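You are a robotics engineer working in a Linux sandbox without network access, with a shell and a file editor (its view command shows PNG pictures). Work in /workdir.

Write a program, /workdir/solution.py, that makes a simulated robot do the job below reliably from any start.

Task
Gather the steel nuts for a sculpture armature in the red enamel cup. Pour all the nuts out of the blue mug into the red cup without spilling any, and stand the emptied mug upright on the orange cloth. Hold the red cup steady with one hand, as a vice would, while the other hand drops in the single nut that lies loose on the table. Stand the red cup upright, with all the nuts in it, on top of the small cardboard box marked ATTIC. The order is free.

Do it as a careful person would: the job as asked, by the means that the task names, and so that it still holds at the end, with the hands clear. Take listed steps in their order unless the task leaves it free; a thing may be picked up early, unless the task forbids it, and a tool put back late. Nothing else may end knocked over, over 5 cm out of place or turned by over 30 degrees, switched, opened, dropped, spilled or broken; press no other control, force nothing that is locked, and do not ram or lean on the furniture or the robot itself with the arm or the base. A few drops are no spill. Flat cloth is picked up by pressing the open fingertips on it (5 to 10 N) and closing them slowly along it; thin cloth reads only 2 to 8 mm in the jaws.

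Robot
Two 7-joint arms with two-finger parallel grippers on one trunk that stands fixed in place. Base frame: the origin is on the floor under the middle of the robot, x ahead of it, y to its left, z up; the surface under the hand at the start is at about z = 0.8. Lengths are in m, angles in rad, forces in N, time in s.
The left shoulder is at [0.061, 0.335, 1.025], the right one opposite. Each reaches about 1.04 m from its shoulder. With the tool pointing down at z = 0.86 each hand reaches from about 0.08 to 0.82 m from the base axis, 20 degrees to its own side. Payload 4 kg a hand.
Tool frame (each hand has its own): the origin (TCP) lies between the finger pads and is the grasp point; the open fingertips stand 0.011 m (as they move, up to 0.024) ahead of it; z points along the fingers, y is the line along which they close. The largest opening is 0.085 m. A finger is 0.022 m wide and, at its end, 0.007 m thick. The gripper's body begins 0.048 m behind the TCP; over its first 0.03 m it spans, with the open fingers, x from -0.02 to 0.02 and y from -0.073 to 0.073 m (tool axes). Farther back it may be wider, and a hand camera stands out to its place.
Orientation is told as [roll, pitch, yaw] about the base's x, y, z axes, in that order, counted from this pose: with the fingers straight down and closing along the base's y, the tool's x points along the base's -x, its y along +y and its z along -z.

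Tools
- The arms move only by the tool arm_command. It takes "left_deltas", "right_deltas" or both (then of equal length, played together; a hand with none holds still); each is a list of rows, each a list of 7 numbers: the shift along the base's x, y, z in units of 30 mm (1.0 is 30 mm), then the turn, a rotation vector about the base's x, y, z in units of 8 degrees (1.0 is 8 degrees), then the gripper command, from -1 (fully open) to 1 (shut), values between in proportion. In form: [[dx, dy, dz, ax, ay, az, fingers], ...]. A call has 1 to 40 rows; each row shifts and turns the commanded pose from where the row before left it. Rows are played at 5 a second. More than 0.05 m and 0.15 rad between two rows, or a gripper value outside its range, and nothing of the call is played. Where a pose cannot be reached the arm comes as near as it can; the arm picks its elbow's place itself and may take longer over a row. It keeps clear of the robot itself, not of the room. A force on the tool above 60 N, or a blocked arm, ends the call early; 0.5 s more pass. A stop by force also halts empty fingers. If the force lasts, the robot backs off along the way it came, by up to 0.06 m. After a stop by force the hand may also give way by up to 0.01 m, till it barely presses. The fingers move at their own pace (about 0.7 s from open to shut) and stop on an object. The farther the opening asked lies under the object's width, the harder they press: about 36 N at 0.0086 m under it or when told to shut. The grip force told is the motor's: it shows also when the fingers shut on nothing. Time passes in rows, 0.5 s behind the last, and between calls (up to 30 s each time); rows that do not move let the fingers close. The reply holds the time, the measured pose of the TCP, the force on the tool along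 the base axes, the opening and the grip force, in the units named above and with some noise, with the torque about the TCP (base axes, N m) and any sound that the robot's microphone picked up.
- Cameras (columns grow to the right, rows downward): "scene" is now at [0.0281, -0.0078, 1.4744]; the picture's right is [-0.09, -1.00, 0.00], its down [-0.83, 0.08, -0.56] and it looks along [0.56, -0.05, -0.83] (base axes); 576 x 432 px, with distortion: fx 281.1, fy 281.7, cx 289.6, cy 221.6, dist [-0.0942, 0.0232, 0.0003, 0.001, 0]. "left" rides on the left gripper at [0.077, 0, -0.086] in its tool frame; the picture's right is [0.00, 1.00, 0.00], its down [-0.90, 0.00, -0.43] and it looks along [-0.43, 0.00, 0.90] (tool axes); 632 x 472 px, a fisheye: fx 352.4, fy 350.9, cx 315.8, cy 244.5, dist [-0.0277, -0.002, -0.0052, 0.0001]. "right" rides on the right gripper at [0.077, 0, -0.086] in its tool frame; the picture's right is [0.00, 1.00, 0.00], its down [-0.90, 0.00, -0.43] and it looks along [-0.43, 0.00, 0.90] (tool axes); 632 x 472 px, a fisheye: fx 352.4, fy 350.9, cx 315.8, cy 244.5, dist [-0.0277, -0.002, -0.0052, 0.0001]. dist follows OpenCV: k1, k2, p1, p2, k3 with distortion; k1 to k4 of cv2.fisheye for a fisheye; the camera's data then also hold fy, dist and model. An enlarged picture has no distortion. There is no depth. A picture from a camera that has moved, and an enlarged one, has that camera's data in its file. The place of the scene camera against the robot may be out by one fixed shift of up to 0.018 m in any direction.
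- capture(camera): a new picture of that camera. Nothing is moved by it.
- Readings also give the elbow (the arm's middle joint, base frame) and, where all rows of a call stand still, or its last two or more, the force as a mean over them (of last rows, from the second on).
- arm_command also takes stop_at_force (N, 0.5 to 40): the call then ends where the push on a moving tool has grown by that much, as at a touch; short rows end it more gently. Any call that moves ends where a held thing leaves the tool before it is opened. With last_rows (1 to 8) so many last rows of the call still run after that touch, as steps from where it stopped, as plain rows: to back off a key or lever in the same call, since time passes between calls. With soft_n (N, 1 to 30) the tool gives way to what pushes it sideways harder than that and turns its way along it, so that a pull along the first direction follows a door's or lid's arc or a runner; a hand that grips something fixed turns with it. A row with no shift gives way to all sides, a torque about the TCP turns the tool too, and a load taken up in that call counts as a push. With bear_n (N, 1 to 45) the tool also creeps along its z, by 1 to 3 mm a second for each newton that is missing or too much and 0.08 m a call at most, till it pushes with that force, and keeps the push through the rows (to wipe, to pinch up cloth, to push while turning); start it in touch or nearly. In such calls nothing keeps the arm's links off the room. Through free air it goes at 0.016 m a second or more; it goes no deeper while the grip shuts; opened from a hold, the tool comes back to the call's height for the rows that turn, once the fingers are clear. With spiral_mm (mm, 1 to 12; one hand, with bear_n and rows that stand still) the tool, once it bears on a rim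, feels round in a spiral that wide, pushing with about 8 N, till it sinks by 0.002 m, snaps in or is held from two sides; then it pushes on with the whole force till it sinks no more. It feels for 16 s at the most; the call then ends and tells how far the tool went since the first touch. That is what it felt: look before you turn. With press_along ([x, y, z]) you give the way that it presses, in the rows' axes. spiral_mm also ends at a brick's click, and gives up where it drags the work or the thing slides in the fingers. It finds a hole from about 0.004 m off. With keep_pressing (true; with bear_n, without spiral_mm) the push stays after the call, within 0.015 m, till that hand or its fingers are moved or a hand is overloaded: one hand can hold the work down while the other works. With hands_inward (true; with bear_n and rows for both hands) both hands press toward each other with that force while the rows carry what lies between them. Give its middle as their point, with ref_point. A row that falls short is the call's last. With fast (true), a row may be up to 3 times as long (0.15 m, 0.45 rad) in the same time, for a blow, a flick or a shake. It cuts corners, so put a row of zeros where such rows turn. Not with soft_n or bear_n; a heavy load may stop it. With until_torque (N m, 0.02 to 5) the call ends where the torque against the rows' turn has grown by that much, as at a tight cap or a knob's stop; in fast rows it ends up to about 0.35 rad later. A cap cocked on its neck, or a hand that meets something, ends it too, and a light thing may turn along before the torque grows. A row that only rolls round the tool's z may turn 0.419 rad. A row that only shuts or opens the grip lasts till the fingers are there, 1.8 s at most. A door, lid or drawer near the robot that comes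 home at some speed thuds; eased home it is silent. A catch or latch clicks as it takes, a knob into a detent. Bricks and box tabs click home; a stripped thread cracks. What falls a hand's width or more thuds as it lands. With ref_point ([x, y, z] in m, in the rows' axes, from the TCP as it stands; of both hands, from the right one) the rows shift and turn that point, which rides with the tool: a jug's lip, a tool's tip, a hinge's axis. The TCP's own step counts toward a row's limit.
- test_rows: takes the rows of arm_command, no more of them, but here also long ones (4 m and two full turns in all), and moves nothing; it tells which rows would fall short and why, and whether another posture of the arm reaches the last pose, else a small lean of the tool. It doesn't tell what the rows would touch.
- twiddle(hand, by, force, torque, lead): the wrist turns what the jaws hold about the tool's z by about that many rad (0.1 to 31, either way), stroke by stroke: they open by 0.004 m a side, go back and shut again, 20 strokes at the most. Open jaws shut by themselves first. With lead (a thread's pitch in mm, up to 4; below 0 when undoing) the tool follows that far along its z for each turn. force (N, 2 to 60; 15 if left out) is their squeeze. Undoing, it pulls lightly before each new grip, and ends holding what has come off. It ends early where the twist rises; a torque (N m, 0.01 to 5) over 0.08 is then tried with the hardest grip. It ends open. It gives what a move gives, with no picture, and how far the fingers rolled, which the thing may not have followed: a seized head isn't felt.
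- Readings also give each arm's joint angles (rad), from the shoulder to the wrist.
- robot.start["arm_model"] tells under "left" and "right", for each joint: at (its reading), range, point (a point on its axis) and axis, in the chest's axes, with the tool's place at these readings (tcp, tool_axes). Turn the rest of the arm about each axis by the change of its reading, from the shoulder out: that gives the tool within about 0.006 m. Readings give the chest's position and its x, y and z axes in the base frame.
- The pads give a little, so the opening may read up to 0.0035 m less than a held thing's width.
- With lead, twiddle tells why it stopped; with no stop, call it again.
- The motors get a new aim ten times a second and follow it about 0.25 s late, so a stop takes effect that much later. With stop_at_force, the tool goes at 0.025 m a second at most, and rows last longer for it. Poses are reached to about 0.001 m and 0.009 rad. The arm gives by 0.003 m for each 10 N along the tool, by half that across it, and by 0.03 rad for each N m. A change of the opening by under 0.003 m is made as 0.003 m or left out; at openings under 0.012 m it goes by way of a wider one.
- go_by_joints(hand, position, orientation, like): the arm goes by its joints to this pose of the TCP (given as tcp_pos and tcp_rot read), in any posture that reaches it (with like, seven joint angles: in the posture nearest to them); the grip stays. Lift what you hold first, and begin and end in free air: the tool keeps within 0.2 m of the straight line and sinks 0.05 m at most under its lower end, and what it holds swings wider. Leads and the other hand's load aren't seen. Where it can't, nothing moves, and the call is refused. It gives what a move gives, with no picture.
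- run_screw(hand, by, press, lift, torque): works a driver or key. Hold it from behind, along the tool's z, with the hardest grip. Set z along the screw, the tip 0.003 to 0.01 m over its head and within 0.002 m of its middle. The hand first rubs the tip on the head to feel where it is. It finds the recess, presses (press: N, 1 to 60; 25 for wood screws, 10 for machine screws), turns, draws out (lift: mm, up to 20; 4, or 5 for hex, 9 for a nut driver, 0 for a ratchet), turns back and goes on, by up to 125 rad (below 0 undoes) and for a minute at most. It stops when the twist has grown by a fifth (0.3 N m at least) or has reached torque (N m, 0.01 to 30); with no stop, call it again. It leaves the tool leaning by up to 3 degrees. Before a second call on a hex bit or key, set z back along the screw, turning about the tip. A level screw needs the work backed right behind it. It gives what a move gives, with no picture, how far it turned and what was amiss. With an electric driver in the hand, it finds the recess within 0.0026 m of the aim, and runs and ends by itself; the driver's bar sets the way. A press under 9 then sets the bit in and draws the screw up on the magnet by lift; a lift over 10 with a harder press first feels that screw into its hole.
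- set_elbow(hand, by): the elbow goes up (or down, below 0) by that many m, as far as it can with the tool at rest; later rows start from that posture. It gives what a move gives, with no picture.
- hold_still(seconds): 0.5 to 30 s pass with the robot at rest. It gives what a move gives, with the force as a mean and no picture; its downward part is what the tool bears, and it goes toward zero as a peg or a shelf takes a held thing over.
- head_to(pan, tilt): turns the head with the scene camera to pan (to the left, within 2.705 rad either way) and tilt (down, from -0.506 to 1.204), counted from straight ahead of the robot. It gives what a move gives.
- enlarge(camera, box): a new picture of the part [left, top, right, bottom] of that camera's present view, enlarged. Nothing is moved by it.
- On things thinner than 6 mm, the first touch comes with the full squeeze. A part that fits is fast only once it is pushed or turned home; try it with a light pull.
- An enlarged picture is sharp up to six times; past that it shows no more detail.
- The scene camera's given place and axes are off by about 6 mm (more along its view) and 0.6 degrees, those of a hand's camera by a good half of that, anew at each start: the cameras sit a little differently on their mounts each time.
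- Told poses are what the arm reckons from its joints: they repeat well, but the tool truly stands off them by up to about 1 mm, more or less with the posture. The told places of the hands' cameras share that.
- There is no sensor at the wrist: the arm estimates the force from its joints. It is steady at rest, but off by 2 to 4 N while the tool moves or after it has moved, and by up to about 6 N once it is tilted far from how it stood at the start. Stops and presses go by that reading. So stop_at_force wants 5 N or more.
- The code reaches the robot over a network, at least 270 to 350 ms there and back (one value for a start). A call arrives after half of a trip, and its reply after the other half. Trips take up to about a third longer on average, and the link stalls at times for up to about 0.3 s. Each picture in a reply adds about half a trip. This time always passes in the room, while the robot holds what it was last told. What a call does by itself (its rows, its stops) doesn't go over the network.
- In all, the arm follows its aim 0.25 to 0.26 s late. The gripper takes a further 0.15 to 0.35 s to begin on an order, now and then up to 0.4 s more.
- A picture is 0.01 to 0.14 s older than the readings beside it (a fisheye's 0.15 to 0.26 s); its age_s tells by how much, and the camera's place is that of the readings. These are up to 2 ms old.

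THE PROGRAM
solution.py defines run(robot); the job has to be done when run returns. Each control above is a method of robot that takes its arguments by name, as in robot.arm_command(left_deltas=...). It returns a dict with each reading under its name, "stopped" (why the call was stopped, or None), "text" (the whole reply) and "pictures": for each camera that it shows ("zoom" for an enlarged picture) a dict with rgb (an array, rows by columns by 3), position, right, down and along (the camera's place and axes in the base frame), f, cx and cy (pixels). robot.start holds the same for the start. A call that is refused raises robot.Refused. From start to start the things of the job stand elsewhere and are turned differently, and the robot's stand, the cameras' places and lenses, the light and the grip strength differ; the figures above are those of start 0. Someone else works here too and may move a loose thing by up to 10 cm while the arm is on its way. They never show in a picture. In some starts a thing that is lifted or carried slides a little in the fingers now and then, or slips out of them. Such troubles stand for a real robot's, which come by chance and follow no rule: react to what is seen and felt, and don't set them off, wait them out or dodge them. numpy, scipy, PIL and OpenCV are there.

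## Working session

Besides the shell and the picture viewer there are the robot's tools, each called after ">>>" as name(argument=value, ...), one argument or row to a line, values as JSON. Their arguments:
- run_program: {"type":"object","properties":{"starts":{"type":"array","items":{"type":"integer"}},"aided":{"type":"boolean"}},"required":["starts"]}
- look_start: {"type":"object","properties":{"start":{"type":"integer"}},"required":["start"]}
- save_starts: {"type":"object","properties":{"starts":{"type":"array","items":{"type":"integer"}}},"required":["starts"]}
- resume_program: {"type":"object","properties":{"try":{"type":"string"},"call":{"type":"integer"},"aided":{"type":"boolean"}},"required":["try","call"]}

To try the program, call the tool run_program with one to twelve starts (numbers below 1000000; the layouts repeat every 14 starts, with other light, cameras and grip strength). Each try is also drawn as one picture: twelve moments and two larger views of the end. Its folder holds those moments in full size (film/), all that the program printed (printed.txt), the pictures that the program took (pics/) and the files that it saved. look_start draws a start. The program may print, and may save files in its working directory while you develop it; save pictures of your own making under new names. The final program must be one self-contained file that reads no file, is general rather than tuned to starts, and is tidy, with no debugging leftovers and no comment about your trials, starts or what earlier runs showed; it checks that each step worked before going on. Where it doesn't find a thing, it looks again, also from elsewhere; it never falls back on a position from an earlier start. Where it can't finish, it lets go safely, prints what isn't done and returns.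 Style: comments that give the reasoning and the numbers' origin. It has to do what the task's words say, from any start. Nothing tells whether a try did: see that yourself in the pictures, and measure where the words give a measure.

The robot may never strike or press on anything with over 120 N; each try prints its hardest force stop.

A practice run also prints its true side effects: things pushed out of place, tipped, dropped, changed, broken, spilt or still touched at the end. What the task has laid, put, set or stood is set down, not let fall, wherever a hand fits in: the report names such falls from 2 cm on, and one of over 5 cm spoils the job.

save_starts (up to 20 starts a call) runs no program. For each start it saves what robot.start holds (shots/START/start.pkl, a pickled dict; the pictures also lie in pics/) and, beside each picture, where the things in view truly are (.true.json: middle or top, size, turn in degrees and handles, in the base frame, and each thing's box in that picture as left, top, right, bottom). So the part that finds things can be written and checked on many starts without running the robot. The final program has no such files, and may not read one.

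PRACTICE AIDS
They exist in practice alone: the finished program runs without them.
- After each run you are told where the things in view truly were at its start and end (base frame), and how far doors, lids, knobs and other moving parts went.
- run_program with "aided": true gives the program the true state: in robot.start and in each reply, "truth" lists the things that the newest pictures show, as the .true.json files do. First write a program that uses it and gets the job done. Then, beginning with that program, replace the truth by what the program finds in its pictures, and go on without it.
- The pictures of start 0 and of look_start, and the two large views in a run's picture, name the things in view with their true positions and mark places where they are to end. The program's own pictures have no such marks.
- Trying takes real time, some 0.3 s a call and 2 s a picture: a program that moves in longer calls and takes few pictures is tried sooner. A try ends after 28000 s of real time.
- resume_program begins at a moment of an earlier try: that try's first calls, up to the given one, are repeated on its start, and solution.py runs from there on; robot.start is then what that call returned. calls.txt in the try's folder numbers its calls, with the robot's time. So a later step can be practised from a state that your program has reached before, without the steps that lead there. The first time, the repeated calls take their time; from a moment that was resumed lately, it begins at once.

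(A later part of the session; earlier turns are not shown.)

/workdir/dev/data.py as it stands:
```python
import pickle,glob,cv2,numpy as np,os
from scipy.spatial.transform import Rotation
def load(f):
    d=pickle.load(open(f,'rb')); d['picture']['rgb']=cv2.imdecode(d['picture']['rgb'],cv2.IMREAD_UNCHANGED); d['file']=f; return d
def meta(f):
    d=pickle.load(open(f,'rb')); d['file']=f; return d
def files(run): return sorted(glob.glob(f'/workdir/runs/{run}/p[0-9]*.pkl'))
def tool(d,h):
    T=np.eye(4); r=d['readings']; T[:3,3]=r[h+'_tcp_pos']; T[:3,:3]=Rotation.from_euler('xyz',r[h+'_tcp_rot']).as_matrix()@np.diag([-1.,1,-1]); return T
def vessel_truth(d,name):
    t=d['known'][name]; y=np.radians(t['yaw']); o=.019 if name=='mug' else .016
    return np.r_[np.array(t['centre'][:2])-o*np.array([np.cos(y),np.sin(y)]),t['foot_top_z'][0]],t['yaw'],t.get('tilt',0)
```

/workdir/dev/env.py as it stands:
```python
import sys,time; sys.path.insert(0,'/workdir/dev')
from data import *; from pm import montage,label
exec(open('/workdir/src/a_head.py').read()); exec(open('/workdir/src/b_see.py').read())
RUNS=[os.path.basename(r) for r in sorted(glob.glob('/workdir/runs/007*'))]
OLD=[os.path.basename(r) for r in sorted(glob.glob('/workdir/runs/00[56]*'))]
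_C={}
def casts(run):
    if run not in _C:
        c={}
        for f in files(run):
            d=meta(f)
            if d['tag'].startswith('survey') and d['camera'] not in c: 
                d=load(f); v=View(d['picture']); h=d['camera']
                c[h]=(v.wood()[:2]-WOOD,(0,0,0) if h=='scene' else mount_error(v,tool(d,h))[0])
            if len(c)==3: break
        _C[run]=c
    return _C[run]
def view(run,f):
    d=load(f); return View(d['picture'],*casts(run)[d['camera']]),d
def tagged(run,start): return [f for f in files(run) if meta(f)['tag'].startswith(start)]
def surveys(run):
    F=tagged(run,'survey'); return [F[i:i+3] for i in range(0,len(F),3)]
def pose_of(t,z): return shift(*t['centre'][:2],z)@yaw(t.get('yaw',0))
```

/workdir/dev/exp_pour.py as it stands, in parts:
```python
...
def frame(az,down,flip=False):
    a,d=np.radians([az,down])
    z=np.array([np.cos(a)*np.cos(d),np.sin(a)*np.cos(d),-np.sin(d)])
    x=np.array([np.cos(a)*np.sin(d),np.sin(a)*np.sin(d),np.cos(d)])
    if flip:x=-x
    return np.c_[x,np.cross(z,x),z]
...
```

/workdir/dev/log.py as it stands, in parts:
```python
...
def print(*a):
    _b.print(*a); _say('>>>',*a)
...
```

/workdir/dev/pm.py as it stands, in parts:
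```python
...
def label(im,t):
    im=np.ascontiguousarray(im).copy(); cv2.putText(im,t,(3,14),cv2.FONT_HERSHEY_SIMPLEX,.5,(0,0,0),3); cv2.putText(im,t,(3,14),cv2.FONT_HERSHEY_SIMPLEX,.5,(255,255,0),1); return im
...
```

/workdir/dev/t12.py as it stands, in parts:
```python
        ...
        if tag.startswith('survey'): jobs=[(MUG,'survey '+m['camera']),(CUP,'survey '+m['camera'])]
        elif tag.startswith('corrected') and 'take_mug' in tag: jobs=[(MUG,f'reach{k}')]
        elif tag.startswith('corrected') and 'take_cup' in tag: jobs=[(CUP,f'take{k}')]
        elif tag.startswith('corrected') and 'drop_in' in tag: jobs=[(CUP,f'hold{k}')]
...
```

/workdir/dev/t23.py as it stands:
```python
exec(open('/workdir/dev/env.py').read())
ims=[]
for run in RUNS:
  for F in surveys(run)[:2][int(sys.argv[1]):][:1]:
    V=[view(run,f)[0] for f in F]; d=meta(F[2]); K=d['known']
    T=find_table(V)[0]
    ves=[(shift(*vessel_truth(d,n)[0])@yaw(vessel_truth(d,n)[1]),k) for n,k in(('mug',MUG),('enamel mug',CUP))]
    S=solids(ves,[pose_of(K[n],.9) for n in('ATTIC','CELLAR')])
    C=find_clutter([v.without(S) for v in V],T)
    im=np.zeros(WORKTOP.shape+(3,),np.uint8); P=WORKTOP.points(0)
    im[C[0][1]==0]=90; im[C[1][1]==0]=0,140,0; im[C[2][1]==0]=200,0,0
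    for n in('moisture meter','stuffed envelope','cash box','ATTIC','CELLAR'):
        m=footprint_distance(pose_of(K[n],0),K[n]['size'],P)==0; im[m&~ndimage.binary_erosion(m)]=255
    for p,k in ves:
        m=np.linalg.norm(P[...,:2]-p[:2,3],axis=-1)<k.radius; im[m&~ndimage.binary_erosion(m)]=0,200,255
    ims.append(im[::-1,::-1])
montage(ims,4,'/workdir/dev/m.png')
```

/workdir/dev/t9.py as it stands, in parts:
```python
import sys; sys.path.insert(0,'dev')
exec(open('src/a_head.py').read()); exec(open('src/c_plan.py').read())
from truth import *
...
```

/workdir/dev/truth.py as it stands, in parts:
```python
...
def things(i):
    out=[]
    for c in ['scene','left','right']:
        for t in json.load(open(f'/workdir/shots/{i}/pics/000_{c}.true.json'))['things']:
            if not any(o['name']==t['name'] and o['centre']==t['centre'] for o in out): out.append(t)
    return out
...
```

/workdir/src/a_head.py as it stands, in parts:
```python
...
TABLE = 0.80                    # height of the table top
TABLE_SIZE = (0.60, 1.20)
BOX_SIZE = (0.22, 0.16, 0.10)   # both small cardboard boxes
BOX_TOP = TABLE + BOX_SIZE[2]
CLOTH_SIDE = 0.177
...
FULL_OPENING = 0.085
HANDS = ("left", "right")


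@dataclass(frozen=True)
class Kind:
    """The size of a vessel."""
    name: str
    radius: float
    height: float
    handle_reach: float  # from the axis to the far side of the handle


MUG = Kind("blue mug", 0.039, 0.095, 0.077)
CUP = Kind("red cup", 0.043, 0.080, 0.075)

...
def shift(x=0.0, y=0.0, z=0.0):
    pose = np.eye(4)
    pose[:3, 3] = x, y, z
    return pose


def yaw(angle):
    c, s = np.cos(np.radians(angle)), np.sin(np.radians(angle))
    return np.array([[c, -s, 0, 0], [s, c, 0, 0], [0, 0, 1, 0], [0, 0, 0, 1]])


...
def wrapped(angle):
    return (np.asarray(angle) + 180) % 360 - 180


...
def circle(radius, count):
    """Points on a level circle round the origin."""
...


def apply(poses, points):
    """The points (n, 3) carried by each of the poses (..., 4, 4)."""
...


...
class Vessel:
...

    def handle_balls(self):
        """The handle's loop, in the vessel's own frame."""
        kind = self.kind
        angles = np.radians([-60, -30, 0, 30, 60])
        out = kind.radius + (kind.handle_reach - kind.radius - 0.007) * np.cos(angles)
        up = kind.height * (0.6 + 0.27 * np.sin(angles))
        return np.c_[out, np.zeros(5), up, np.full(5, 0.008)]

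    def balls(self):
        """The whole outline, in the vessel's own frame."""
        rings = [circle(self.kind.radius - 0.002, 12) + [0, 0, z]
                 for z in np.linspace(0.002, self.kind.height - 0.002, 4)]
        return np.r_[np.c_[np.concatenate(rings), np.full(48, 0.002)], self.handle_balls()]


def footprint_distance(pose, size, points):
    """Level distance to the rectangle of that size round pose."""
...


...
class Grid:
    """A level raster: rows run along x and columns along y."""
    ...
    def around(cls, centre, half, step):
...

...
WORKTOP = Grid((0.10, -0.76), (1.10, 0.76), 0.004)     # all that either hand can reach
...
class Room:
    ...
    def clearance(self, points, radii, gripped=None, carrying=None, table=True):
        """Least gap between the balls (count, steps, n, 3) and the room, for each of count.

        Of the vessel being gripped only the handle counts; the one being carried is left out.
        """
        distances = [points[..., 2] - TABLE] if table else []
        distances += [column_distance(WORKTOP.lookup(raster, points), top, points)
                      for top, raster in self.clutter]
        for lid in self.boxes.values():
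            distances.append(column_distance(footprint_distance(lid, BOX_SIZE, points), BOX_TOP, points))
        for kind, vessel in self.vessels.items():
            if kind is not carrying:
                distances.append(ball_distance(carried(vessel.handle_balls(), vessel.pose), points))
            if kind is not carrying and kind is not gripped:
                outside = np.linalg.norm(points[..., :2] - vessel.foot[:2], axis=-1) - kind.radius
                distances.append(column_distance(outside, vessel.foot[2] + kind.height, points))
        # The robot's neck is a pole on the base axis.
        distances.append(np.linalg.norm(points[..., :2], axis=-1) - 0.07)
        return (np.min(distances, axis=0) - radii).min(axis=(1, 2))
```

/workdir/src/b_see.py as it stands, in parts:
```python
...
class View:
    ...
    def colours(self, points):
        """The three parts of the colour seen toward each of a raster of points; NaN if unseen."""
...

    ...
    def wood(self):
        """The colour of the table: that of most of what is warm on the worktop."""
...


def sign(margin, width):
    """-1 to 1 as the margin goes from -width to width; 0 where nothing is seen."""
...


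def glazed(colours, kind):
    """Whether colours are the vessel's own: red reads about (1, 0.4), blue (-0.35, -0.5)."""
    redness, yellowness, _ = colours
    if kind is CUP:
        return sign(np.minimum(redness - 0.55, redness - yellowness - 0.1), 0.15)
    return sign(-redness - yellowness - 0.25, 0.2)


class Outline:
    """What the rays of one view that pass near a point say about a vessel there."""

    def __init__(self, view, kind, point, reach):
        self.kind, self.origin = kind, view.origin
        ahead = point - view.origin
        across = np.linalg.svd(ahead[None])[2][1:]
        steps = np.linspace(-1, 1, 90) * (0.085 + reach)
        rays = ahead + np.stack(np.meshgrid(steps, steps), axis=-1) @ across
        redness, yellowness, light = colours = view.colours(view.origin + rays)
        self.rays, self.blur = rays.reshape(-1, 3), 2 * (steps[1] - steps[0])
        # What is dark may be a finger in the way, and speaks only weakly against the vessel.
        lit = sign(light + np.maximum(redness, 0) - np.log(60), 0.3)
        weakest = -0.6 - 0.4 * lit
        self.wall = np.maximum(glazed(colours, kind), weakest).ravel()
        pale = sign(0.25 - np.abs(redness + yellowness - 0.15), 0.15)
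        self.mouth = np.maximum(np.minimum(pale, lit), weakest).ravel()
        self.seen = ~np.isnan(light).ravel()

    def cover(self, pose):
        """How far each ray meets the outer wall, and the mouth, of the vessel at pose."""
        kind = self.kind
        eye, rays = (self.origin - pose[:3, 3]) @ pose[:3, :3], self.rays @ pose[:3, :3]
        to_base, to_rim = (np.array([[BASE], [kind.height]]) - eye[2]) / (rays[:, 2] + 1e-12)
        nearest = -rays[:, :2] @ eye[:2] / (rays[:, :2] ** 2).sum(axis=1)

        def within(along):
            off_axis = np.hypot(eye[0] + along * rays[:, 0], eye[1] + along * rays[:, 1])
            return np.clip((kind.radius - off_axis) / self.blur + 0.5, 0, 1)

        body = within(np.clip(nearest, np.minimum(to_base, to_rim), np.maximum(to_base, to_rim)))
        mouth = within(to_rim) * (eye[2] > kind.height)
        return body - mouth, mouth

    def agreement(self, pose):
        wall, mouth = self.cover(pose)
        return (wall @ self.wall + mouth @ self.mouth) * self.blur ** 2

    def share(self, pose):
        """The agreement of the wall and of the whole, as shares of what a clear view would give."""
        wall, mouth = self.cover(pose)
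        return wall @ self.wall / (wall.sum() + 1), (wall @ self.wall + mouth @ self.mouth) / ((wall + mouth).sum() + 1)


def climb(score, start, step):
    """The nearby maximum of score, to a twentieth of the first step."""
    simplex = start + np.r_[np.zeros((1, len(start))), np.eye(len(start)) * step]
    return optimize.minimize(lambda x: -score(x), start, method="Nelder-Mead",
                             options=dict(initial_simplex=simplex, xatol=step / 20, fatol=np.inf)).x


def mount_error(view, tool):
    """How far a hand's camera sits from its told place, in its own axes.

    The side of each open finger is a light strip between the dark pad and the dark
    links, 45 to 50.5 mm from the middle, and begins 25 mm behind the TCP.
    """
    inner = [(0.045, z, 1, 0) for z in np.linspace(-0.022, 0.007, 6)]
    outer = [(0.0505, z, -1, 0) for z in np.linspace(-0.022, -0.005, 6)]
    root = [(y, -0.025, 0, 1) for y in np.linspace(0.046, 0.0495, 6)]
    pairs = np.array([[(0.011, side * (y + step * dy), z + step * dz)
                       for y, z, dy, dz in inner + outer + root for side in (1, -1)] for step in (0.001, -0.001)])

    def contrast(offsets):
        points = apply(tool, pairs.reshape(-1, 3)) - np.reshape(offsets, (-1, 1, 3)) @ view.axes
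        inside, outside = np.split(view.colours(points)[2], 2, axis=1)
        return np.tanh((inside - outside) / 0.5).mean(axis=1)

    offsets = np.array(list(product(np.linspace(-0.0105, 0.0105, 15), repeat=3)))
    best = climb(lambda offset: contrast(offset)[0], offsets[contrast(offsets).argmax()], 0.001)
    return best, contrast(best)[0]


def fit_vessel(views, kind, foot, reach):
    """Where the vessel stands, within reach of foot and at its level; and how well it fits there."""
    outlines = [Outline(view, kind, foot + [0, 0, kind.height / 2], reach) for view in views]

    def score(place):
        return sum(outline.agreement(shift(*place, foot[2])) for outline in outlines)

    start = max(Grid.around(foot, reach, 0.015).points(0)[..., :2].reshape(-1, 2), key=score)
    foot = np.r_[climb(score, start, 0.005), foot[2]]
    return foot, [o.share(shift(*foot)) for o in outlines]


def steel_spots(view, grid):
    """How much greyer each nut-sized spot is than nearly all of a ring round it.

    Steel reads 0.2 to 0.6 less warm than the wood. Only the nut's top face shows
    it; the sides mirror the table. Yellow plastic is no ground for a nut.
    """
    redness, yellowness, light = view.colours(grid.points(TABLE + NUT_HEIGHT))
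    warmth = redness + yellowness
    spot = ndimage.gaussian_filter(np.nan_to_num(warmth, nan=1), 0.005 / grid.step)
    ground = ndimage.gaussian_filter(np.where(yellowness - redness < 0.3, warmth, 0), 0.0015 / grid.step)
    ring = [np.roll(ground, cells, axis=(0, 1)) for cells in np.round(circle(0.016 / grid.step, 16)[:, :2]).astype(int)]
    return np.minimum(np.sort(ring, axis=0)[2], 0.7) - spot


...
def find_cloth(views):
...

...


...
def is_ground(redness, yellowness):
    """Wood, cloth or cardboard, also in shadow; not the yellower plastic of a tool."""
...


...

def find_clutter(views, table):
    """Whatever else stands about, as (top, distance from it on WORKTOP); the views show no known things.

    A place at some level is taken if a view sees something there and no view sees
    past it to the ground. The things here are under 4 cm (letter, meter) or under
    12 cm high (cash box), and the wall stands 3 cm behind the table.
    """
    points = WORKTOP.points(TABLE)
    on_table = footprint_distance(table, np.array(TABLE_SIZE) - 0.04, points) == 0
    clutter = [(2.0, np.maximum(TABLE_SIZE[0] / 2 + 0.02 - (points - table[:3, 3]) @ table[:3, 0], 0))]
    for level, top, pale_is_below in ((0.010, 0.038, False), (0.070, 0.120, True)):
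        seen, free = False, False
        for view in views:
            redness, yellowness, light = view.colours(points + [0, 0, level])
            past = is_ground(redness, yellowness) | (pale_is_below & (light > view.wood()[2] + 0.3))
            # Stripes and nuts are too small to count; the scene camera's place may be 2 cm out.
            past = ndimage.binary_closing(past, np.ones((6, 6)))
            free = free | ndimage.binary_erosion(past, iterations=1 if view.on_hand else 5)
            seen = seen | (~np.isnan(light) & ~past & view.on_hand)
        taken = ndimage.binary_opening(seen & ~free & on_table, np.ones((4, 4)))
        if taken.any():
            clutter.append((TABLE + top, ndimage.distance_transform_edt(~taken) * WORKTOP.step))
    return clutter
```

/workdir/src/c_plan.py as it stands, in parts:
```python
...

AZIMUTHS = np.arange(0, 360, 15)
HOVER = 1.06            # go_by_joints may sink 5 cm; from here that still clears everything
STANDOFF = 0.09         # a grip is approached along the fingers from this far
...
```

View /workdir/dev/m.png

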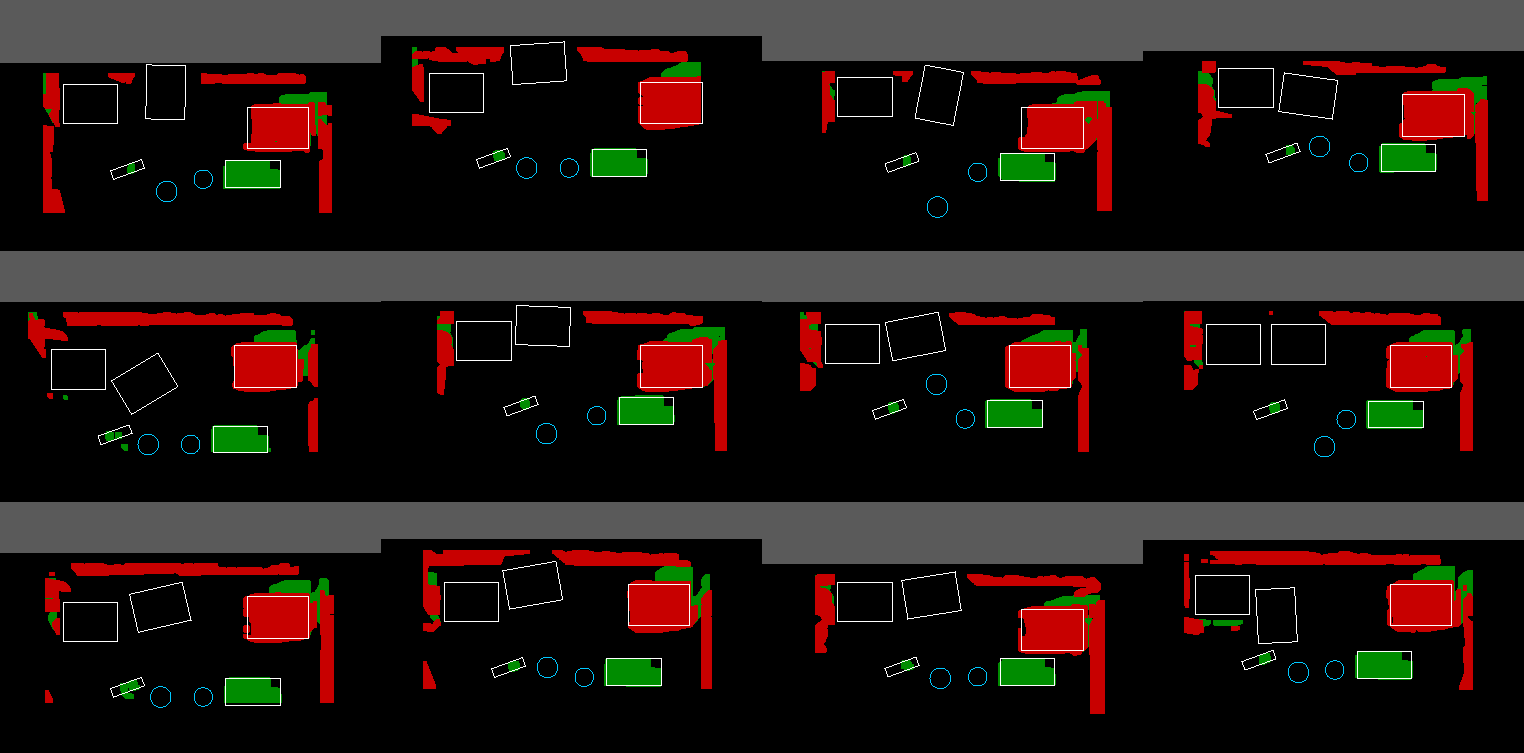

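```bash
cd /workdir; python3 - <<'E'
s=open('src/b_see.py').read()
a=s.index("def find_clutter(")
s=s[:a]+'''def find_clutter(views, table, cloth, nuts):
    """Whatever else stands about, as (top, distance from it on WORKTOP); the views show no known things.

    A place at some level is taken if a view sees something there and no view sees
    past it to the ground. The things here are under 4 cm (letter, meter) or under
    12 cm high (cash box), and the wall stands 3 cm behind the table.
    """
    points = WORKTOP.points(TABLE)
    clutter = [(2.0, np.maximum(TABLE_SIZE[0] / 2 + 0.02 - (points - table[:3, 3]) @ table[:3, 0], 0))]
    unknown = footprint_distance(cloth, (CLOTH_SIDE, CLOTH_SIDE), points) > 0.01
    for nut in nuts:
        unknown &= np.linalg.norm(points - nut, axis=-1) > 0.03
    for level, top in ((0.010, 0.038), (0.070, 0.120)):
        seen, free = False, False
        for view in views:
            redness, yellowness, light = view.colours(points + [0, 0, level])
            past = is_ground(redness, yellowness) | ((light > view.wood()[2] + 0.3) & (level > 0.04))
            seen = seen | (~np.isnan(light) & ~past & view.on_hand)
            # The scene camera's place may be 2 cm out.
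            free = free | ndimage.binary_erosion(past, iterations=2 if view.on_hand else 5)
        # Near the table's edge the rays go on to the floor or the wall instead.
        on_table = footprint_distance(table, np.array(TABLE_SIZE) - 0.03 - 1.5 * level, points) == 0
        taken = ndimage.binary_opening(seen & ~free & unknown & on_table, np.ones((5, 5)))
        if taken.any():
            clutter.append((TABLE + top, ndimage.distance_transform_edt(~taken) * WORKTOP.step))
    return clutter
'''
open('src/b_see.py','w').write(s)
s=open('dev/t23.py').read()
s=s.replace("for v in V],T)","for v in V],T,find_cloth(V)[0],[np.array(t['centre']) for f in F for t in meta(f)['truth'] if t['name']=='steel nut'])")
open('dev/t23.py','w').write(s)
E
python3 dev/t23.py 1
```

```text
(no output)
```

View /workdir/dev/m.png

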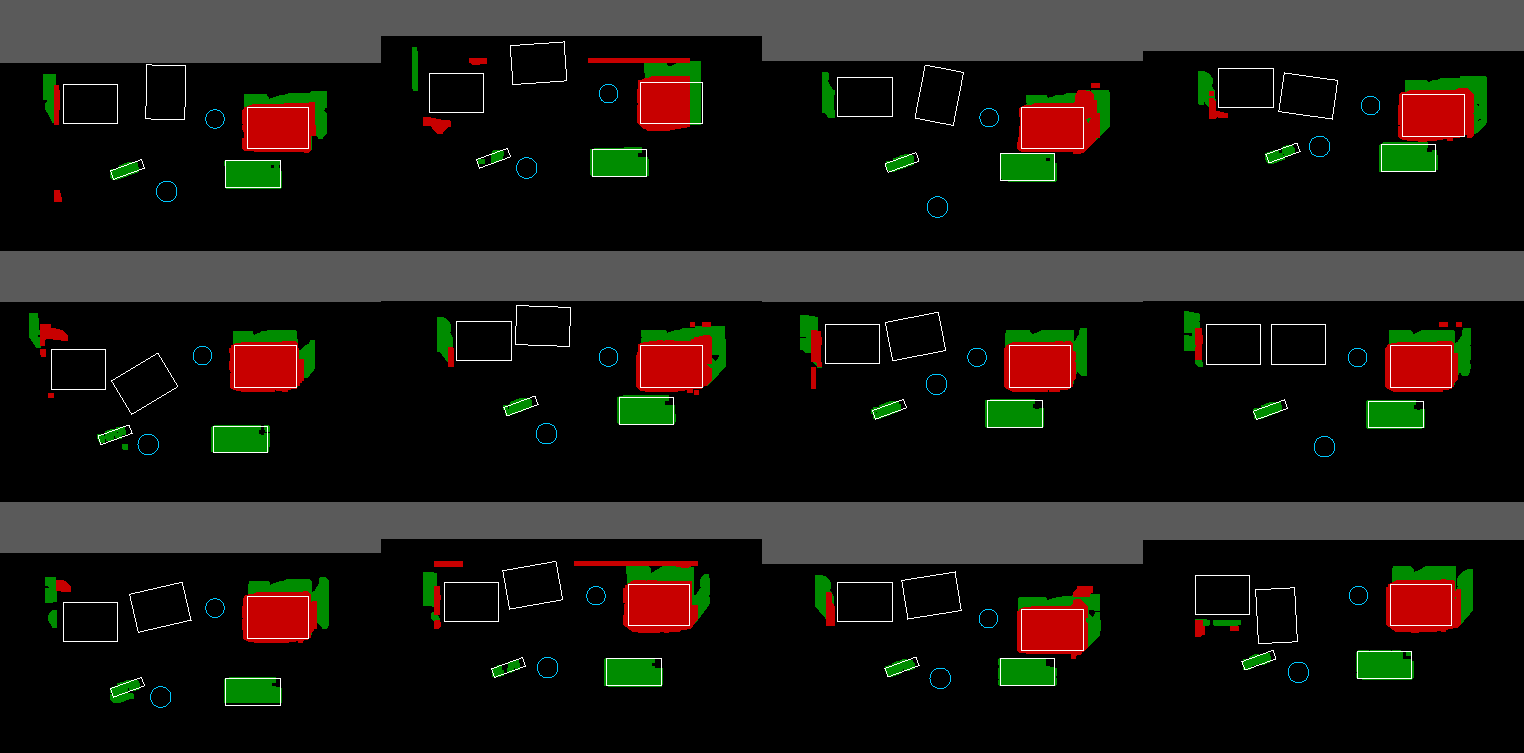

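```bash
cd /workdir; cat > dev/t24.py <<'E'
exec(open('/workdir/dev/env.py').read())
from collections import defaultdict
def nuts_of(d): return [np.array(t['centre']) for t in d['truth'] if t['name']=='steel nut' and t['centre'][2]<.807 and all(np.linalg.norm(np.array(t['centre'][:2])-vessel_truth(d,n)[0][:2])>.045 for n in('mug','enamel mug'))]
A=[];B=[];S=defaultdict(list)
for run in RUNS:
    F=tagged(run,'corrected<reach<take_nut')[:4]
    for k,f in enumerate(F):
        v,d=view(run,f); N=nuts_of(d)
        if not N: continue
        n=N[0]; P=Grid.around(n,.016,.0005).points(.809); r,y,l=v.colours(P); w=ndimage.gaussian_filter(r+y,1.5)
        m=w<(np.percentile(w,10)+np.percentile(w,60))/2
        lab,c=ndimage.label(m); m=ndimage.binary_fill_holes(lab==np.bincount(lab.ravel())[1:].argmax()+1)
        p=P[m].mean(0); e=(p-[*n[:2],.809])*1000; ray=p-v.origin; ray/=np.linalg.norm(ray)
        perp=np.eye(3)-np.outer(ray,ray); A.append(perp@v.axes.T); B.append(perp@e)
        S[k].append([*(v.axes@perp@e),m.sum()*.25])
for k in S: print(k,np.round(np.mean(S[k],0),1),np.round(np.std(S[k],0),1))
print(np.linalg.lstsq(np.concatenate(A),np.concatenate(B),rcond=None)[0])
E
python3 dev/t24.py
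```

```text
0 [ -0.9  -1.9  -0.5 364.4] [ 1.6  1.2  0.3 16.7]
1 [-7.000e-01 -1.500e+00 -1.000e-01  3.407e+02] [ 1.1  1.1  0.1 11.5]
2 [ -0.5  -1.2   0.  333.7] [ 1.   0.9  0.  10.4]
3 [-4.000e-01 -9.000e-01  2.000e-01  3.256e+02] [0.9 0.9 0.2 9.6]
[-0.62644623 -1.3680715  -1.85619714]
```

```bash
cd /workdir; sed -i 's/(y, -0.025, 0, 1)/(y, -0.0265, 0, 1)/; s/begins 25 mm behind/begins 26.5 mm behind/' src/b_see.py; export OMP_NUM_THREADS=1; python3 dev/t24.py; python3 - <<'E'
s=open('src/b_see.py').read()
s=s.replace("return sign(-redness - yellowness - 0.25, 0.2)","return sign(0.1 - redness - yellowness, 0.4)")
s=s.replace("return sign(np.minimum(redness - 0.55, redness - yellowness - 0.1), 0.15)","return sign(np.minimum(redness - 0.45, redness - yellowness - 0.0), 0.15)")
open('src/b_see.py','w').write(s)
E
(python3 dev/t12.py 0.0 > /tmp/a.txt &  python3 dev/t12.py 0.005 > /tmp/b.txt; wait); cat /tmp/a.txt /tmp/b.txt
```

```text
0 [ -1.   -1.5  -0.4 367.1] [ 1.6  1.2  0.3 16.7]
1 [-8.000e-01 -8.000e-01 -1.000e-01  3.461e+02] [ 1.1  1.   0.1 10.7]
2 [ -0.5  -0.4   0.  341. ] [ 1.   0.8  0.  10. ]
3 [ -0.5   0.   -0.  336.8] [0.9 0.7 0.1 7. ]
[-0.6696648  -0.61534525 -3.26104487]
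   007_start16 p032_left.pkl blue mug survey left [  8. -26.   0.] [[0.8  0.84]]
   007_start16 p052_left.pkl blue mug survey left [  8. -24.   0.] [[0.79 0.83]]
   007_start16 p070_left.pkl blue mug survey left [  8. -24.   0.] [[0.79 0.84]]
0.04865786093699781
('blue mug', 'clamp<take<') 12 mean [ 3.1 -0.2] sd [0.6 0.6] max [4.  1.3] share min [0.   0.81] med [0.31 0.87]
('blue mug', 'reach0') 12 mean [5.3 0.4] sd [0.7 1.3] max [6.3 4. ] share min [0.34 0.65] med [0.48 0.74]
('blue mug', 'reach1') 12 mean [ 5.5 -0.1] sd [0.6 1. ] max [6.4 3. ] share min [0.56 0.74] med [0.87 0.87]
('blue mug', 'reach2') 12 mean [ 4.4 -0.2] sd [0.5 0.7] max [5.1 2.1] share min [0.23 0.74] med [0.45 0.78]
('blue mug', 'reach3') 12 mean [ 2.7 -0.2] sd [0.6 0.6] max [3.5 1.4] share min [0.   0.83] med [0.31 0.87]
('blue mug', 'survey left') 49 mean [15.2  1.3] sd [6.  2.5] max [27.3  5.6] share min [0.35 0.51] med [0.86 0.87]
('blue mug', 'survey right') 49 mean [9.5 0.5] sd [1.9 2.2] max [13.9  8. ] share min [0.77 0.83] med [0.82 0.86]
('blue mug', 'survey scene') 49 mean [11.9  3.3] sd [13.2  7.1] max [38.7 15.2] share min [0.75 0.8 ] med [0.79 0.84]
('red cup', 'clamp<drop_') 12 mean [2.8 0.3] sd [2.  2.2] max [7. 4.] share min [0.72 0.7 ] med [0.8  0.78]
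('red cup', 'clamp<take<') 12 mean [1.8 0.6] sd [2.7 2.5] max [6.3 5. ] share min [0.7  0.62] med [0.74 0.66]
('red cup', 'hold0') 12 mean [-4.4 -0. ] sd [2.2 2.3] max [7.3 4.5] share min [0.38 0.49] med [0.53 0.62]
('red cup', 'hold1') 12 mean [-2.7 -0.2] sd [3.1 2.7] max [8.6 5. ] share min [0.64 0.67] med [0.72 0.75]
('red cup', 'hold2') 12 mean [-1.3  0.1] sd [3.2 2.5] max [6.8 4.6] share min [0.64 0.68] med [0.71 0.73]
('red cup', 'hold3') 12 mean [2.7 0.4] sd [2.2 2.4] max [6.7 4.5] share min [0.71 0.69] med [0.8  0.78]
('red cup', 'survey left') 49 mean [3.4 1.2] sd [4.  2.4] max [14.6  5.5] share min [0.47 0.48] med [0.67 0.76]
('red cup', 'survey right') 49 mean [6.4 0.7] sd [3.8 3.2] max [15.4 10.1] share min [-0.21  0.2 ] med [0.71 0.8 ]
('red cup', 'survey scene') 49 mean [5.1 3.1] sd [11.   8.5] max [34.8 17.7] share min [0.09 0.61] med [0.48 0.73]
('red cup', 'take0') 12 mean [-2.7  0.1] sd [2.2 2.6] max [7.  5.4] share min [0.42 0.56] med [0.54 0.64]
('red cup', 'take1') 12 mean [-1.6 -0.1] sd [2.3 2.8] max [5.9 5.7] share min [0.63 0.53] med [0.68 0.73]
('red cup', 'take2') 12 mean [-0.9  0.1] sd [2.5 3. ] max [6.2 5.6] share min [0.64 0.61] med [0.7  0.71]
('red cup', 'take3') 12 mean [1.6 0.5] sd [2.9 2.9] max [6.8 4.8] share min [0.66 0.55] med [0.73 0.63]
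   007_start16 p032_left.pkl blue mug survey left [  7. -25.   0.] [[0.83 0.87]]
0.04876852287018853
('blue mug', 'clamp<take<') 12 mean [ 3.1 -0.2] sd [0.6 0.6] max [4.1 1.4] share min [0.   0.81] med [0.32 0.87]
('blue mug', 'reach0') 12 mean [5.1 0.4] sd [0.7 1.2] max [6.3 4.1] share min [0.37 0.65] med [0.5  0.75]
('blue mug', 'reach1') 12 mean [ 5.3 -0. ] sd [0.6 1. ] max [6.1 3.1] share min [0.58 0.75] med [0.89 0.88]
('blue mug', 'reach2') 12 mean [ 4.3 -0.2] sd [0.6 0.8] max [5.1 2.2] share min [0.24 0.75] med [0.47 0.78]
('blue mug', 'reach3') 12 mean [ 2.7 -0.3] sd [0.6 0.6] max [3.5 1.4] share min [0.   0.83] med [0.32 0.87]
('blue mug', 'survey left') 49 mean [13.4  1.4] sd [6.  2.5] max [26.   5.6] share min [0.38 0.54] med [0.88 0.89]
('blue mug', 'survey right') 49 mean [8.4 0.5] sd [1.9 2.2] max [12.7  8.2] share min [0.8  0.85] med [0.85 0.88]
('blue mug', 'survey scene') 49 mean [10.8  3.3] sd [13.1  7.1] max [37.3 15. ] share min [0.77 0.83] med [0.81 0.86]
('red cup', 'clamp<drop_') 12 mean [-1.2  0.2] sd [1.9 2.5] max [4.8 4.3] share min [0.69 0.67] med [0.77 0.75]
('red cup', 'clamp<take<') 12 mean [-0.3  0.7] sd [2.  2.4] max [3.9 4.9] share min [0.71 0.61] med [0.75 0.67]
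('red cup', 'hold0') 12 mean [-4.4 -0. ] sd [2.3 2.3] max [7.4 4.4] share min [0.4 0.5] med [0.56 0.63]
('red cup', 'hold1') 12 mean [-4.  -0.2] sd [2.9 2.6] max [9.4 4.8] share min [0.69 0.7 ] med [0.76 0.78]
('red cup', 'hold2') 12 mean [-3.4  0.1] sd [2.6 2.6] max [7.8 4.6] share min [0.68 0.71] med [0.74 0.75]
('red cup', 'hold3') 12 mean [-1.1  0.5] sd [2.3 2.7] max [5.5 5. ] share min [0.68 0.67] med [0.76 0.75]
('red cup', 'survey left') 49 mean [2.4 1.2] sd [3.5 2.2] max [12.2  5.4] share min [0.51 0.49] med [0.74 0.8 ]
('red cup', 'survey right') 49 mean [4.3 0.5] sd [2.9 3.1] max [9.9 9.7] share min [-0.16  0.24] med [0.8  0.86]
('red cup', 'survey scene') 49 mean [4.3 3.1] sd [10.8  8.5] max [32.8 17.6] share min [0.15 0.63] med [0.55 0.76]
('red cup', 'take0') 12 mean [-2.8  0.1] sd [2.1 2.5] max [6.9 5.1] share min [0.48 0.57] med [0.6  0.66]
('red cup', 'take1') 12 mean [-2.4 -0. ] sd [2.  2.7] max [6.5 5.4] share min [0.68 0.54] med [0.72 0.75]
('red cup', 'take2') 12 mean [-2.1  0.1] sd [2.1 2.9] max [6.7 5.5] share min [0.69 0.62] med [0.73 0.73]
('red cup', 'take3') 12 mean [-0.5  0.6] sd [2.4 2.9] max [5.4 5.2] share min [0.67 0.56] med [0.75 0.64]
```

```bash
cd /workdir; cat > dev/t25.py <<'E'
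exec(open('/workdir/dev/env.py').read())
from dataclasses import replace
for kind,nm,tags in[(MUG,'mug',['take_mug']),(CUP,'enamel mug',['take_cup','drop_in'])]:
    O=[]
    for run in RUNS:
        for f in files(run):
            m=meta(f)
            if (m['tag'].startswith('corrected') and any(t in m['tag'] for t in tags)) or (m['tag'].startswith('survey') and m['camera']=='right' and f in surveys(run)[0]):
                v,d=view(run,f); foot=vessel_truth(d,nm)[0]
                O.append((Outline(v,kind,foot+[0,0,.045],0),shift(*foot)))
    def score(x):
        global BASE
        BASE=x[2]; k=replace(kind,radius=x[0],height=x[1]); s=0
        for o,p in O: o.kind=k; s+=o.agreement(p)
        return s
    print(nm,len(O),climb(score,np.array([kind.radius,kind.height,.004]),.003))
E
python3 dev/t25.py
```

```text
mug 60 [0.03736069 0.10125246 0.0099884 ]
enamel mug 108 [0.04260735 0.07796604 0.0027318 ]
```

```bash
cd /workdir; python3 - <<'E'
s=open('src/a_head.py').read()
s=s.replace('''    handle_reach: float  # from the axis to the far side of the handle
''','''    handle_reach: float  # from the axis to the far side of the handle
    outline: tuple       # radius, bottom and top of the cylinder that looks most like it
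''').replace('0.095, 0.077)','0.095, 0.077, (0.0375, 0.010, 0.101))').replace('0.080, 0.075)','0.080, 0.075, (0.0425, 0.003, 0.078))')
open('src/a_head.py','w').write(s)
s=open('src/b_see.py').read()
a=s.index("class Outline"); b=s.index("def climb(")
s=s[:a]+'''class Outline:
    """What the rays of one view that pass near a point say about a vessel there."""

    def __init__(self, view, kind, point, reach):
        self.kind, self.origin = kind, view.origin
        ahead = point - view.origin
        steps = np.linspace(-1, 1, 90) * (0.085 + reach)
        rays = ahead + np.stack(np.meshgrid(steps, steps), axis=-1) @ np.linalg.svd(ahead[None])[2][1:]
        redness, yellowness, light = view.colours(view.origin + rays).reshape(3, -1)
        self.rays, self.blur = rays.reshape(-1, 3), 2 * (steps[1] - steps[0])
        # What is dark may be a finger in the way, and speaks only weakly against the vessel.
        lit = sign(light + np.maximum(redness, 0) - np.log(60), 0.3)
        pale = sign(0.25 - np.abs(redness + yellowness - 0.15), 0.15)
        self.wall = np.maximum(glazed(redness, yellowness, kind), -0.6 - 0.4 * lit)
        self.mouth = np.maximum(np.minimum(pale, lit), -0.6 - 0.4 * lit)

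    def cover(self, pose):
        """How far each ray meets the outer wall, and the mouth, of the vessel at pose."""
        radius, bottom, top = self.kind.outline
        eye, rays = (self.origin - pose[:3, 3]) @ pose[:3, :3], self.rays @ pose[:3, :3]
        to_base, to_rim = (np.array([[bottom], [top]]) - eye[2]) / (rays[:, 2] + 1e-12)
        to_axis = -rays[:, :2] @ eye[:2] / (rays[:, :2] ** 2).sum(axis=1)

        def within(along):
            off_axis = np.hypot(eye[0] + along * rays[:, 0], eye[1] + along * rays[:, 1])
            return np.clip((radius - off_axis) / self.blur + 0.5, 0, 1)

        body = within(np.clip(to_axis, np.minimum(to_base, to_rim), np.maximum(to_base, to_rim)))
        mouth = within(to_rim) * (eye[2] > top)
        return body - mouth, mouth

    def agreement(self, pose):
        wall, mouth = self.cover(pose)
        return wall @ self.wall + mouth @ self.mouth

    def firmness(self, pose):
        """The share of the outline's area that agreement loses, at the least, if it is 3 cm off."""
        beside = max(self.agreement(shift(*step) @ pose) for step in circle(0.03, 12))
        return (self.agreement(pose) - max(beside, 0)) / (np.sum(self.cover(pose)) + 1)

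    def handle_votes(self, pose):
        """For each of AZIMUTHS, how well a handle there agrees with what is seen beside the body."""
        loops = apply(pose @ np.array([yaw(azimuth) for azimuth in AZIMUTHS]), self.kind.handle_balls()[:, :3])
        sights = loops - self.origin
        units = self.rays / np.linalg.norm(self.rays, axis=1, keepdims=True)
        misses = (sights ** 2).sum(axis=-1)[..., None] - (sights @ units.T) ** 2
        return (misses.min(axis=1) < 0.009 ** 2) @ ((1 - sum(self.cover(pose))) * (self.wall + 0.3))


'''+s[b:]
s=s.replace('''def glazed(colours, kind):''','''def glazed(redness, yellowness, kind):''').replace('''    redness, yellowness, _ = colours
    if kind is CUP''','''    if kind is CUP''').replace("redness - yellowness - 0.0)","redness - yellowness)")
a=s.index("def fit_vessel("); b=s.index("def steel_spots(")
s=s[:a]+'''def fit_vessel(views, kind, foot, reach, handle=None, log=None):
    """The vessel that stands within reach of foot, at its level; None if no hand's camera shows it."""
    places, weights, votes = [], [], 0
    for view in views:
        outline = Outline(view, kind, foot + [0, 0, kind.height / 2], reach + 0.02)

        def score(place):
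            return outline.agreement(shift(*place, foot[2]))

        start = max(Grid.around(foot, reach, 0.01).points(0)[..., :2].reshape(-1, 2), key=score)
        pose = shift(*climb(score, start, 0.005), foot[2])
        firmness = outline.firmness(pose)
        if log is not None: log.append((firmness, pose[:3,3]))
        if firmness > 0.05:
            votes = votes + outline.handle_votes(pose)
            if view.on_hand:
                places.append(pose[:3, 3])
                weights.append(firmness ** 2 / np.linalg.norm(view.origin - foot) ** 2)
    if not places:
        return None
    return Vessel(kind, np.average(places, axis=0, weights=weights),
                  AZIMUTHS[np.argmax(votes)] if handle is None else handle)


def find_vessel(views, kind, lids, log=None):
    """Search the table and the lids for where the vessel's colour shows from most sides."""
    feet = WORKTOP.points(TABLE)
    for lid in lids:
        feet[footprint_distance(lid, BOX_SIZE, feet) == 0, 2] = BOX_TOP
    votes = 0
    for view in views:
        glaze = glazed(*view.colours(feet + [0, 0, kind.height / 3])[:2], kind) > 0.8
        votes = votes + np.minimum(ndimage.gaussian_filter(1.0 * glaze, 0.025 / WORKTOP.step), 0.5)
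    start=feet[np.unravel_index(votes.argmax(), votes.shape)]
    if log is not None: log.append((votes.max(),start))
    return fit_vessel(views, kind, start, 0.05, log=log)


'''+s[b:]
open('src/b_see.py','w').write(s)
s=open('src/a_head.py').read()
old=s[s.index("    def handle_balls(self):"):s.index("    def balls(self):")]
s=s.replace(old,'')
s=s.replace('''that looks most like it
''','''that looks most like it

    def handle_balls(self):
        """The handle's loop as balls (x, y, z, radius), in the vessel's own frame."""
        angles = np.radians([-60, -30, 0, 30, 60])
        out = self.radius + (self.handle_reach - self.radius - 0.007) * np.cos(angles)
        up = self.height * (0.6 + 0.27 * np.sin(angles))
        return np.c_[out, np.zeros(5), up, np.full(5, 0.008)]
''')
s=s.replace("self.handle_balls()]","self.kind.handle_balls()]").replace("vessel.handle_balls()","kind.handle_balls()")
s=s.replace('''HANDS = ("left", "right")
''','''HANDS = ("left", "right")
AZIMUTHS = np.arange(0, 360, 15)
''')
open('src/a_head.py','w').write(s)
s=open('src/c_plan.py').read().replace("AZIMUTHS = np.arange(0, 360, 15)\n","")
open('src/c_plan.py','w').write(s)
E
cat > dev/t26.py <<'E'
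exec(open('/workdir/dev/env.py').read())
t0=time.time()
for run in RUNS[int(sys.argv[1])::2]:
    S=surveys(run)
    for F in [S[0],S[1],S[-1]]:
        V=[view(run,f)[0] for f in F]; d=meta(F[2]); K=d['known']; out=[]
        for kind,nm in((MUG,'mug'),(CUP,'enamel mug')):
            log=[]; v=find_vessel(V,kind,[pose_of(K[n],.9) for n in('ATTIC','CELLAR')],log); foot,y,_=vessel_truth(d,nm)
            out.append(f"{nm[0]} {np.round((v.foot-foot)*1000).astype(int) if v else None} h{wrapped(v.handle-y) if v else 0:.0f} st{log[0][0]:.2f}/{np.linalg.norm(log[0][1]-foot)*1000:.0f} "+' '.join(f'{f:.2f}/{np.linalg.norm(p-foot)*1000:.0f}' for f,p in log[1:]))
        print(run[4:],' | '.join(out))
print(time.time()-t0)
E
export OMP_NUM_THREADS=1; (python3 dev/t26.py 0 > /tmp/a.txt 2>&1 &  python3 dev/t26.py 1 > /tmp/b.txt 2>&1; wait); cat /tmp/a.txt /tmp/b.txt
```

```text
start14 m [0 4 0] h0 st1.50/26 0.65/10 0.25/5 0.51/5 | e [ 0 -2  0] h1 st1.23/13 0.73/9 0.46/7 0.36/13
start14 m [ 2  1 -1] h0 st1.50/31 0.49/9 0.38/8 0.45/6 | e [0 1 0] h1 st1.23/18 0.73/9 0.49/7 0.58/10
start14 m [ 2  1 -1] h0 st1.50/32 0.49/9 0.37/8 0.46/6 | e [ 5 -1  0] h6 st1.50/38 0.34/13 0.32/7 0.23/12
start16 m [0 1 0] h0 st1.50/15 0.62/25 0.20/8 0.55/2 | e [-2 -2  0] h-4 st1.21/19 0.68/24 0.47/9 0.52/6
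start16 m [ 2  0 -1] h-5 st1.50/18 0.49/32 0.28/16 0.50/3 | e [-2 -1  0] h-4 st1.20/19 0.67/24 0.43/8 0.48/6
start16 m [ 2  0 -1] h-5 st1.50/18 0.49/32 0.28/14 0.51/3 | e [ 7 -5  0] h3 st1.50/33 0.32/36 0.30/15 0.27/7
start18 m [-1 -1  0] h0 st1.43/13 0.66/10 0.24/3 0.46/2 | e [-2  3  0] h0 st1.16/23 0.69/11 0.25/2 0.34/5
start18 m [-1  1 -1] h1 st1.50/31 0.44/14 0.36/4 0.43/2 | e [-2  3  0] h0 st1.16/23 0.69/11 0.26/2 0.51/5
start18 m [-1  0 -1] h1 st1.50/22 0.43/14 0.22/5 0.43/2 | e [3 1 0] h5 st1.50/25 0.60/17 0.50/3 0.31/5
start21 m [0 3 0] h0 st1.50/30 0.62/18 0.22/4 0.50/3 | e [3 4 0] h4 st1.50/37 0.71/18 0.69/3 0.62/9
start21 m [ 2  4 -1] h-1 st1.50/31 0.47/14 0.33/3 0.47/5 | e [3 4 0] h4 st1.50/37 0.71/18 0.67/4 0.62/9
start21 m [ 1  3 -1] h-1 st1.50/33 0.48/15 0.34/3 0.47/4 | e [4 2 0] h-8 st1.50/39 0.33/18 0.35/4 0.22/12
start24 m [-1  0  0] h0 st1.39/30 0.67/6 0.26/3 0.45/1 | e [-2  0  0] h0 st1.08/11 0.67/5 0.36/4 0.39/8
start24 m [ 1  1 -1] h0 st1.50/33 0.50/10 0.17/13 0.46/2 | e [-3  2  0] h0 st1.09/11 0.67/5 0.32/3 0.51/7
start24 m [ 0  1 -1] h0 st1.50/33 0.50/10 0.16/13 0.46/2 | e [ 3 -5  0] h1 st1.50/44 0.34/8 0.40/10 0.27/8
start26 m [-2  2  0] h0 st1.50/28 0.64/13 0.19/3 0.55/3 | e [-1 -2  0] h4 st1.41/25 0.74/12 0.64/6 0.40/9
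start26 m [ 1  1 -1] h-5 st1.50/27 0.49/14 0.33/7 0.52/2 | e [-1 -1  0] h4 st1.41/25 0.75/12 0.68/6 0.64/7
start26 m [ 0  0 -1] h-5 st1.50/31 0.49/14 0.31/12 0.51/3 | e [ 3 -7  0] h3 st1.50/43 0.31/13 0.32/14 0.25/8
20.858930826187134
start15 m [ 1 -2  0] h0 st1.50/15 0.63/18 0.22/5 0.46/1 | e [ 3 -2  0] h0 st1.20/13 0.65/19 0.66/4 0.22/6
start15 m [ 3 -1 -1] h0 st1.50/22 0.45/27 0.30/11 0.50/2 | e [ 3 -1  0] h0 st1.20/9 0.65/19 0.65/4 0.48/4
start15 m [ 3 -1 -1] h0 st1.50/22 0.45/27 0.30/11 0.50/2 | e [10 -3  0] h-8 st1.50/29 0.29/36 0.30/13 0.20/6
start17 m [-5  0  0] h0 st1.50/34 0.64/14 0.20/6 0.56/5 | e [2 1 0] h-1 st1.42/24 0.75/13 0.67/5 0.61/5
start17 m [-3  3 -1] h0 st1.50/28 0.50/12 0.31/5 0.50/6 | e [1 1 0] h-1 st1.42/24 0.75/13 0.63/5 0.62/6
start17 m [-4  5 -1] h0 st1.50/36 0.50/12 0.31/5 0.51/8 | e [3 2 0] h4 st1.50/41 0.34/11 0.35/7 0.29/11
start19 m [0 4 0] h0 st1.50/28 0.61/5 0.19/4 0.53/4 | e [0 3 0] h-5 st1.26/23 0.70/6 0.58/2 0.57/11
start19 m [ 3  3 -1] h-6 st1.50/31 0.49/11 0.33/8 0.49/5 | e [0 3 0] h-5 st1.26/23 0.70/6 0.56/2 0.57/11
start19 m [ 3  3 -1] h-6 st1.50/30 0.50/11 0.33/7 0.50/5 | e [ 6 -3  0] h-6 st1.50/43 0.29/14 0.33/9 0.22/11
start22 m [0 3 0] h0 st1.50/33 0.62/11 0.22/4 0.51/3 | e [-1  4  0] h-5 st1.19/25 0.64/12 0.48/0 0.59/8
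start22 m [ 1  1 -1] h0 st1.50/32 0.48/8 0.31/2 0.47/2 | e [-1  4  0] h-5 st1.17/25 0.64/11 0.48/1 0.59/8
start22 m [ 1  1 -1] h0 st1.50/32 0.48/8 0.33/2 0.47/2 | e [ 2 -2  0] h-3 st1.50/43 0.33/14 0.35/5 0.23/7
start25 m [0 4 0] h0 st1.50/22 0.64/11 0.25/2 0.51/4 | e [1 1 0] h-4 st1.45/18 0.73/14 0.62/2 0.42/11
start25 m [ 2  1 -1] h0 st1.50/31 0.44/16 0.33/2 0.46/3 | e [2 2 0] h-4 st1.44/18 0.73/14 0.60/2 0.57/10
start25 m [ 2  0 -1] h0 st1.50/31 0.43/15 0.32/2 0.46/3 | e [4 0 0] h1 st1.50/38 0.33/23 0.35/4 0.23/13
start27 m [ 1 -2  0] h0 st1.50/31 0.66/4 0.20/5 0.49/2 | e [ 1 -4  0] h1 st1.19/15 0.73/3 0.49/5 0.24/5
start27 m [ 3 -1 -1] h0 st1.50/34 0.46/5 0.34/7 0.48/3 | e [ 2 -2  0] h1 st1.19/15 0.74/3 0.52/5 0.57/5
start27 m [ 3 -1 -1] h0 st1.50/34 0.46/5 0.34/7 0.48/3 | e [ 4 -3  0] h7 st1.50/33 0.46/2 0.57/5 0.32/7
21.401646375656128
```

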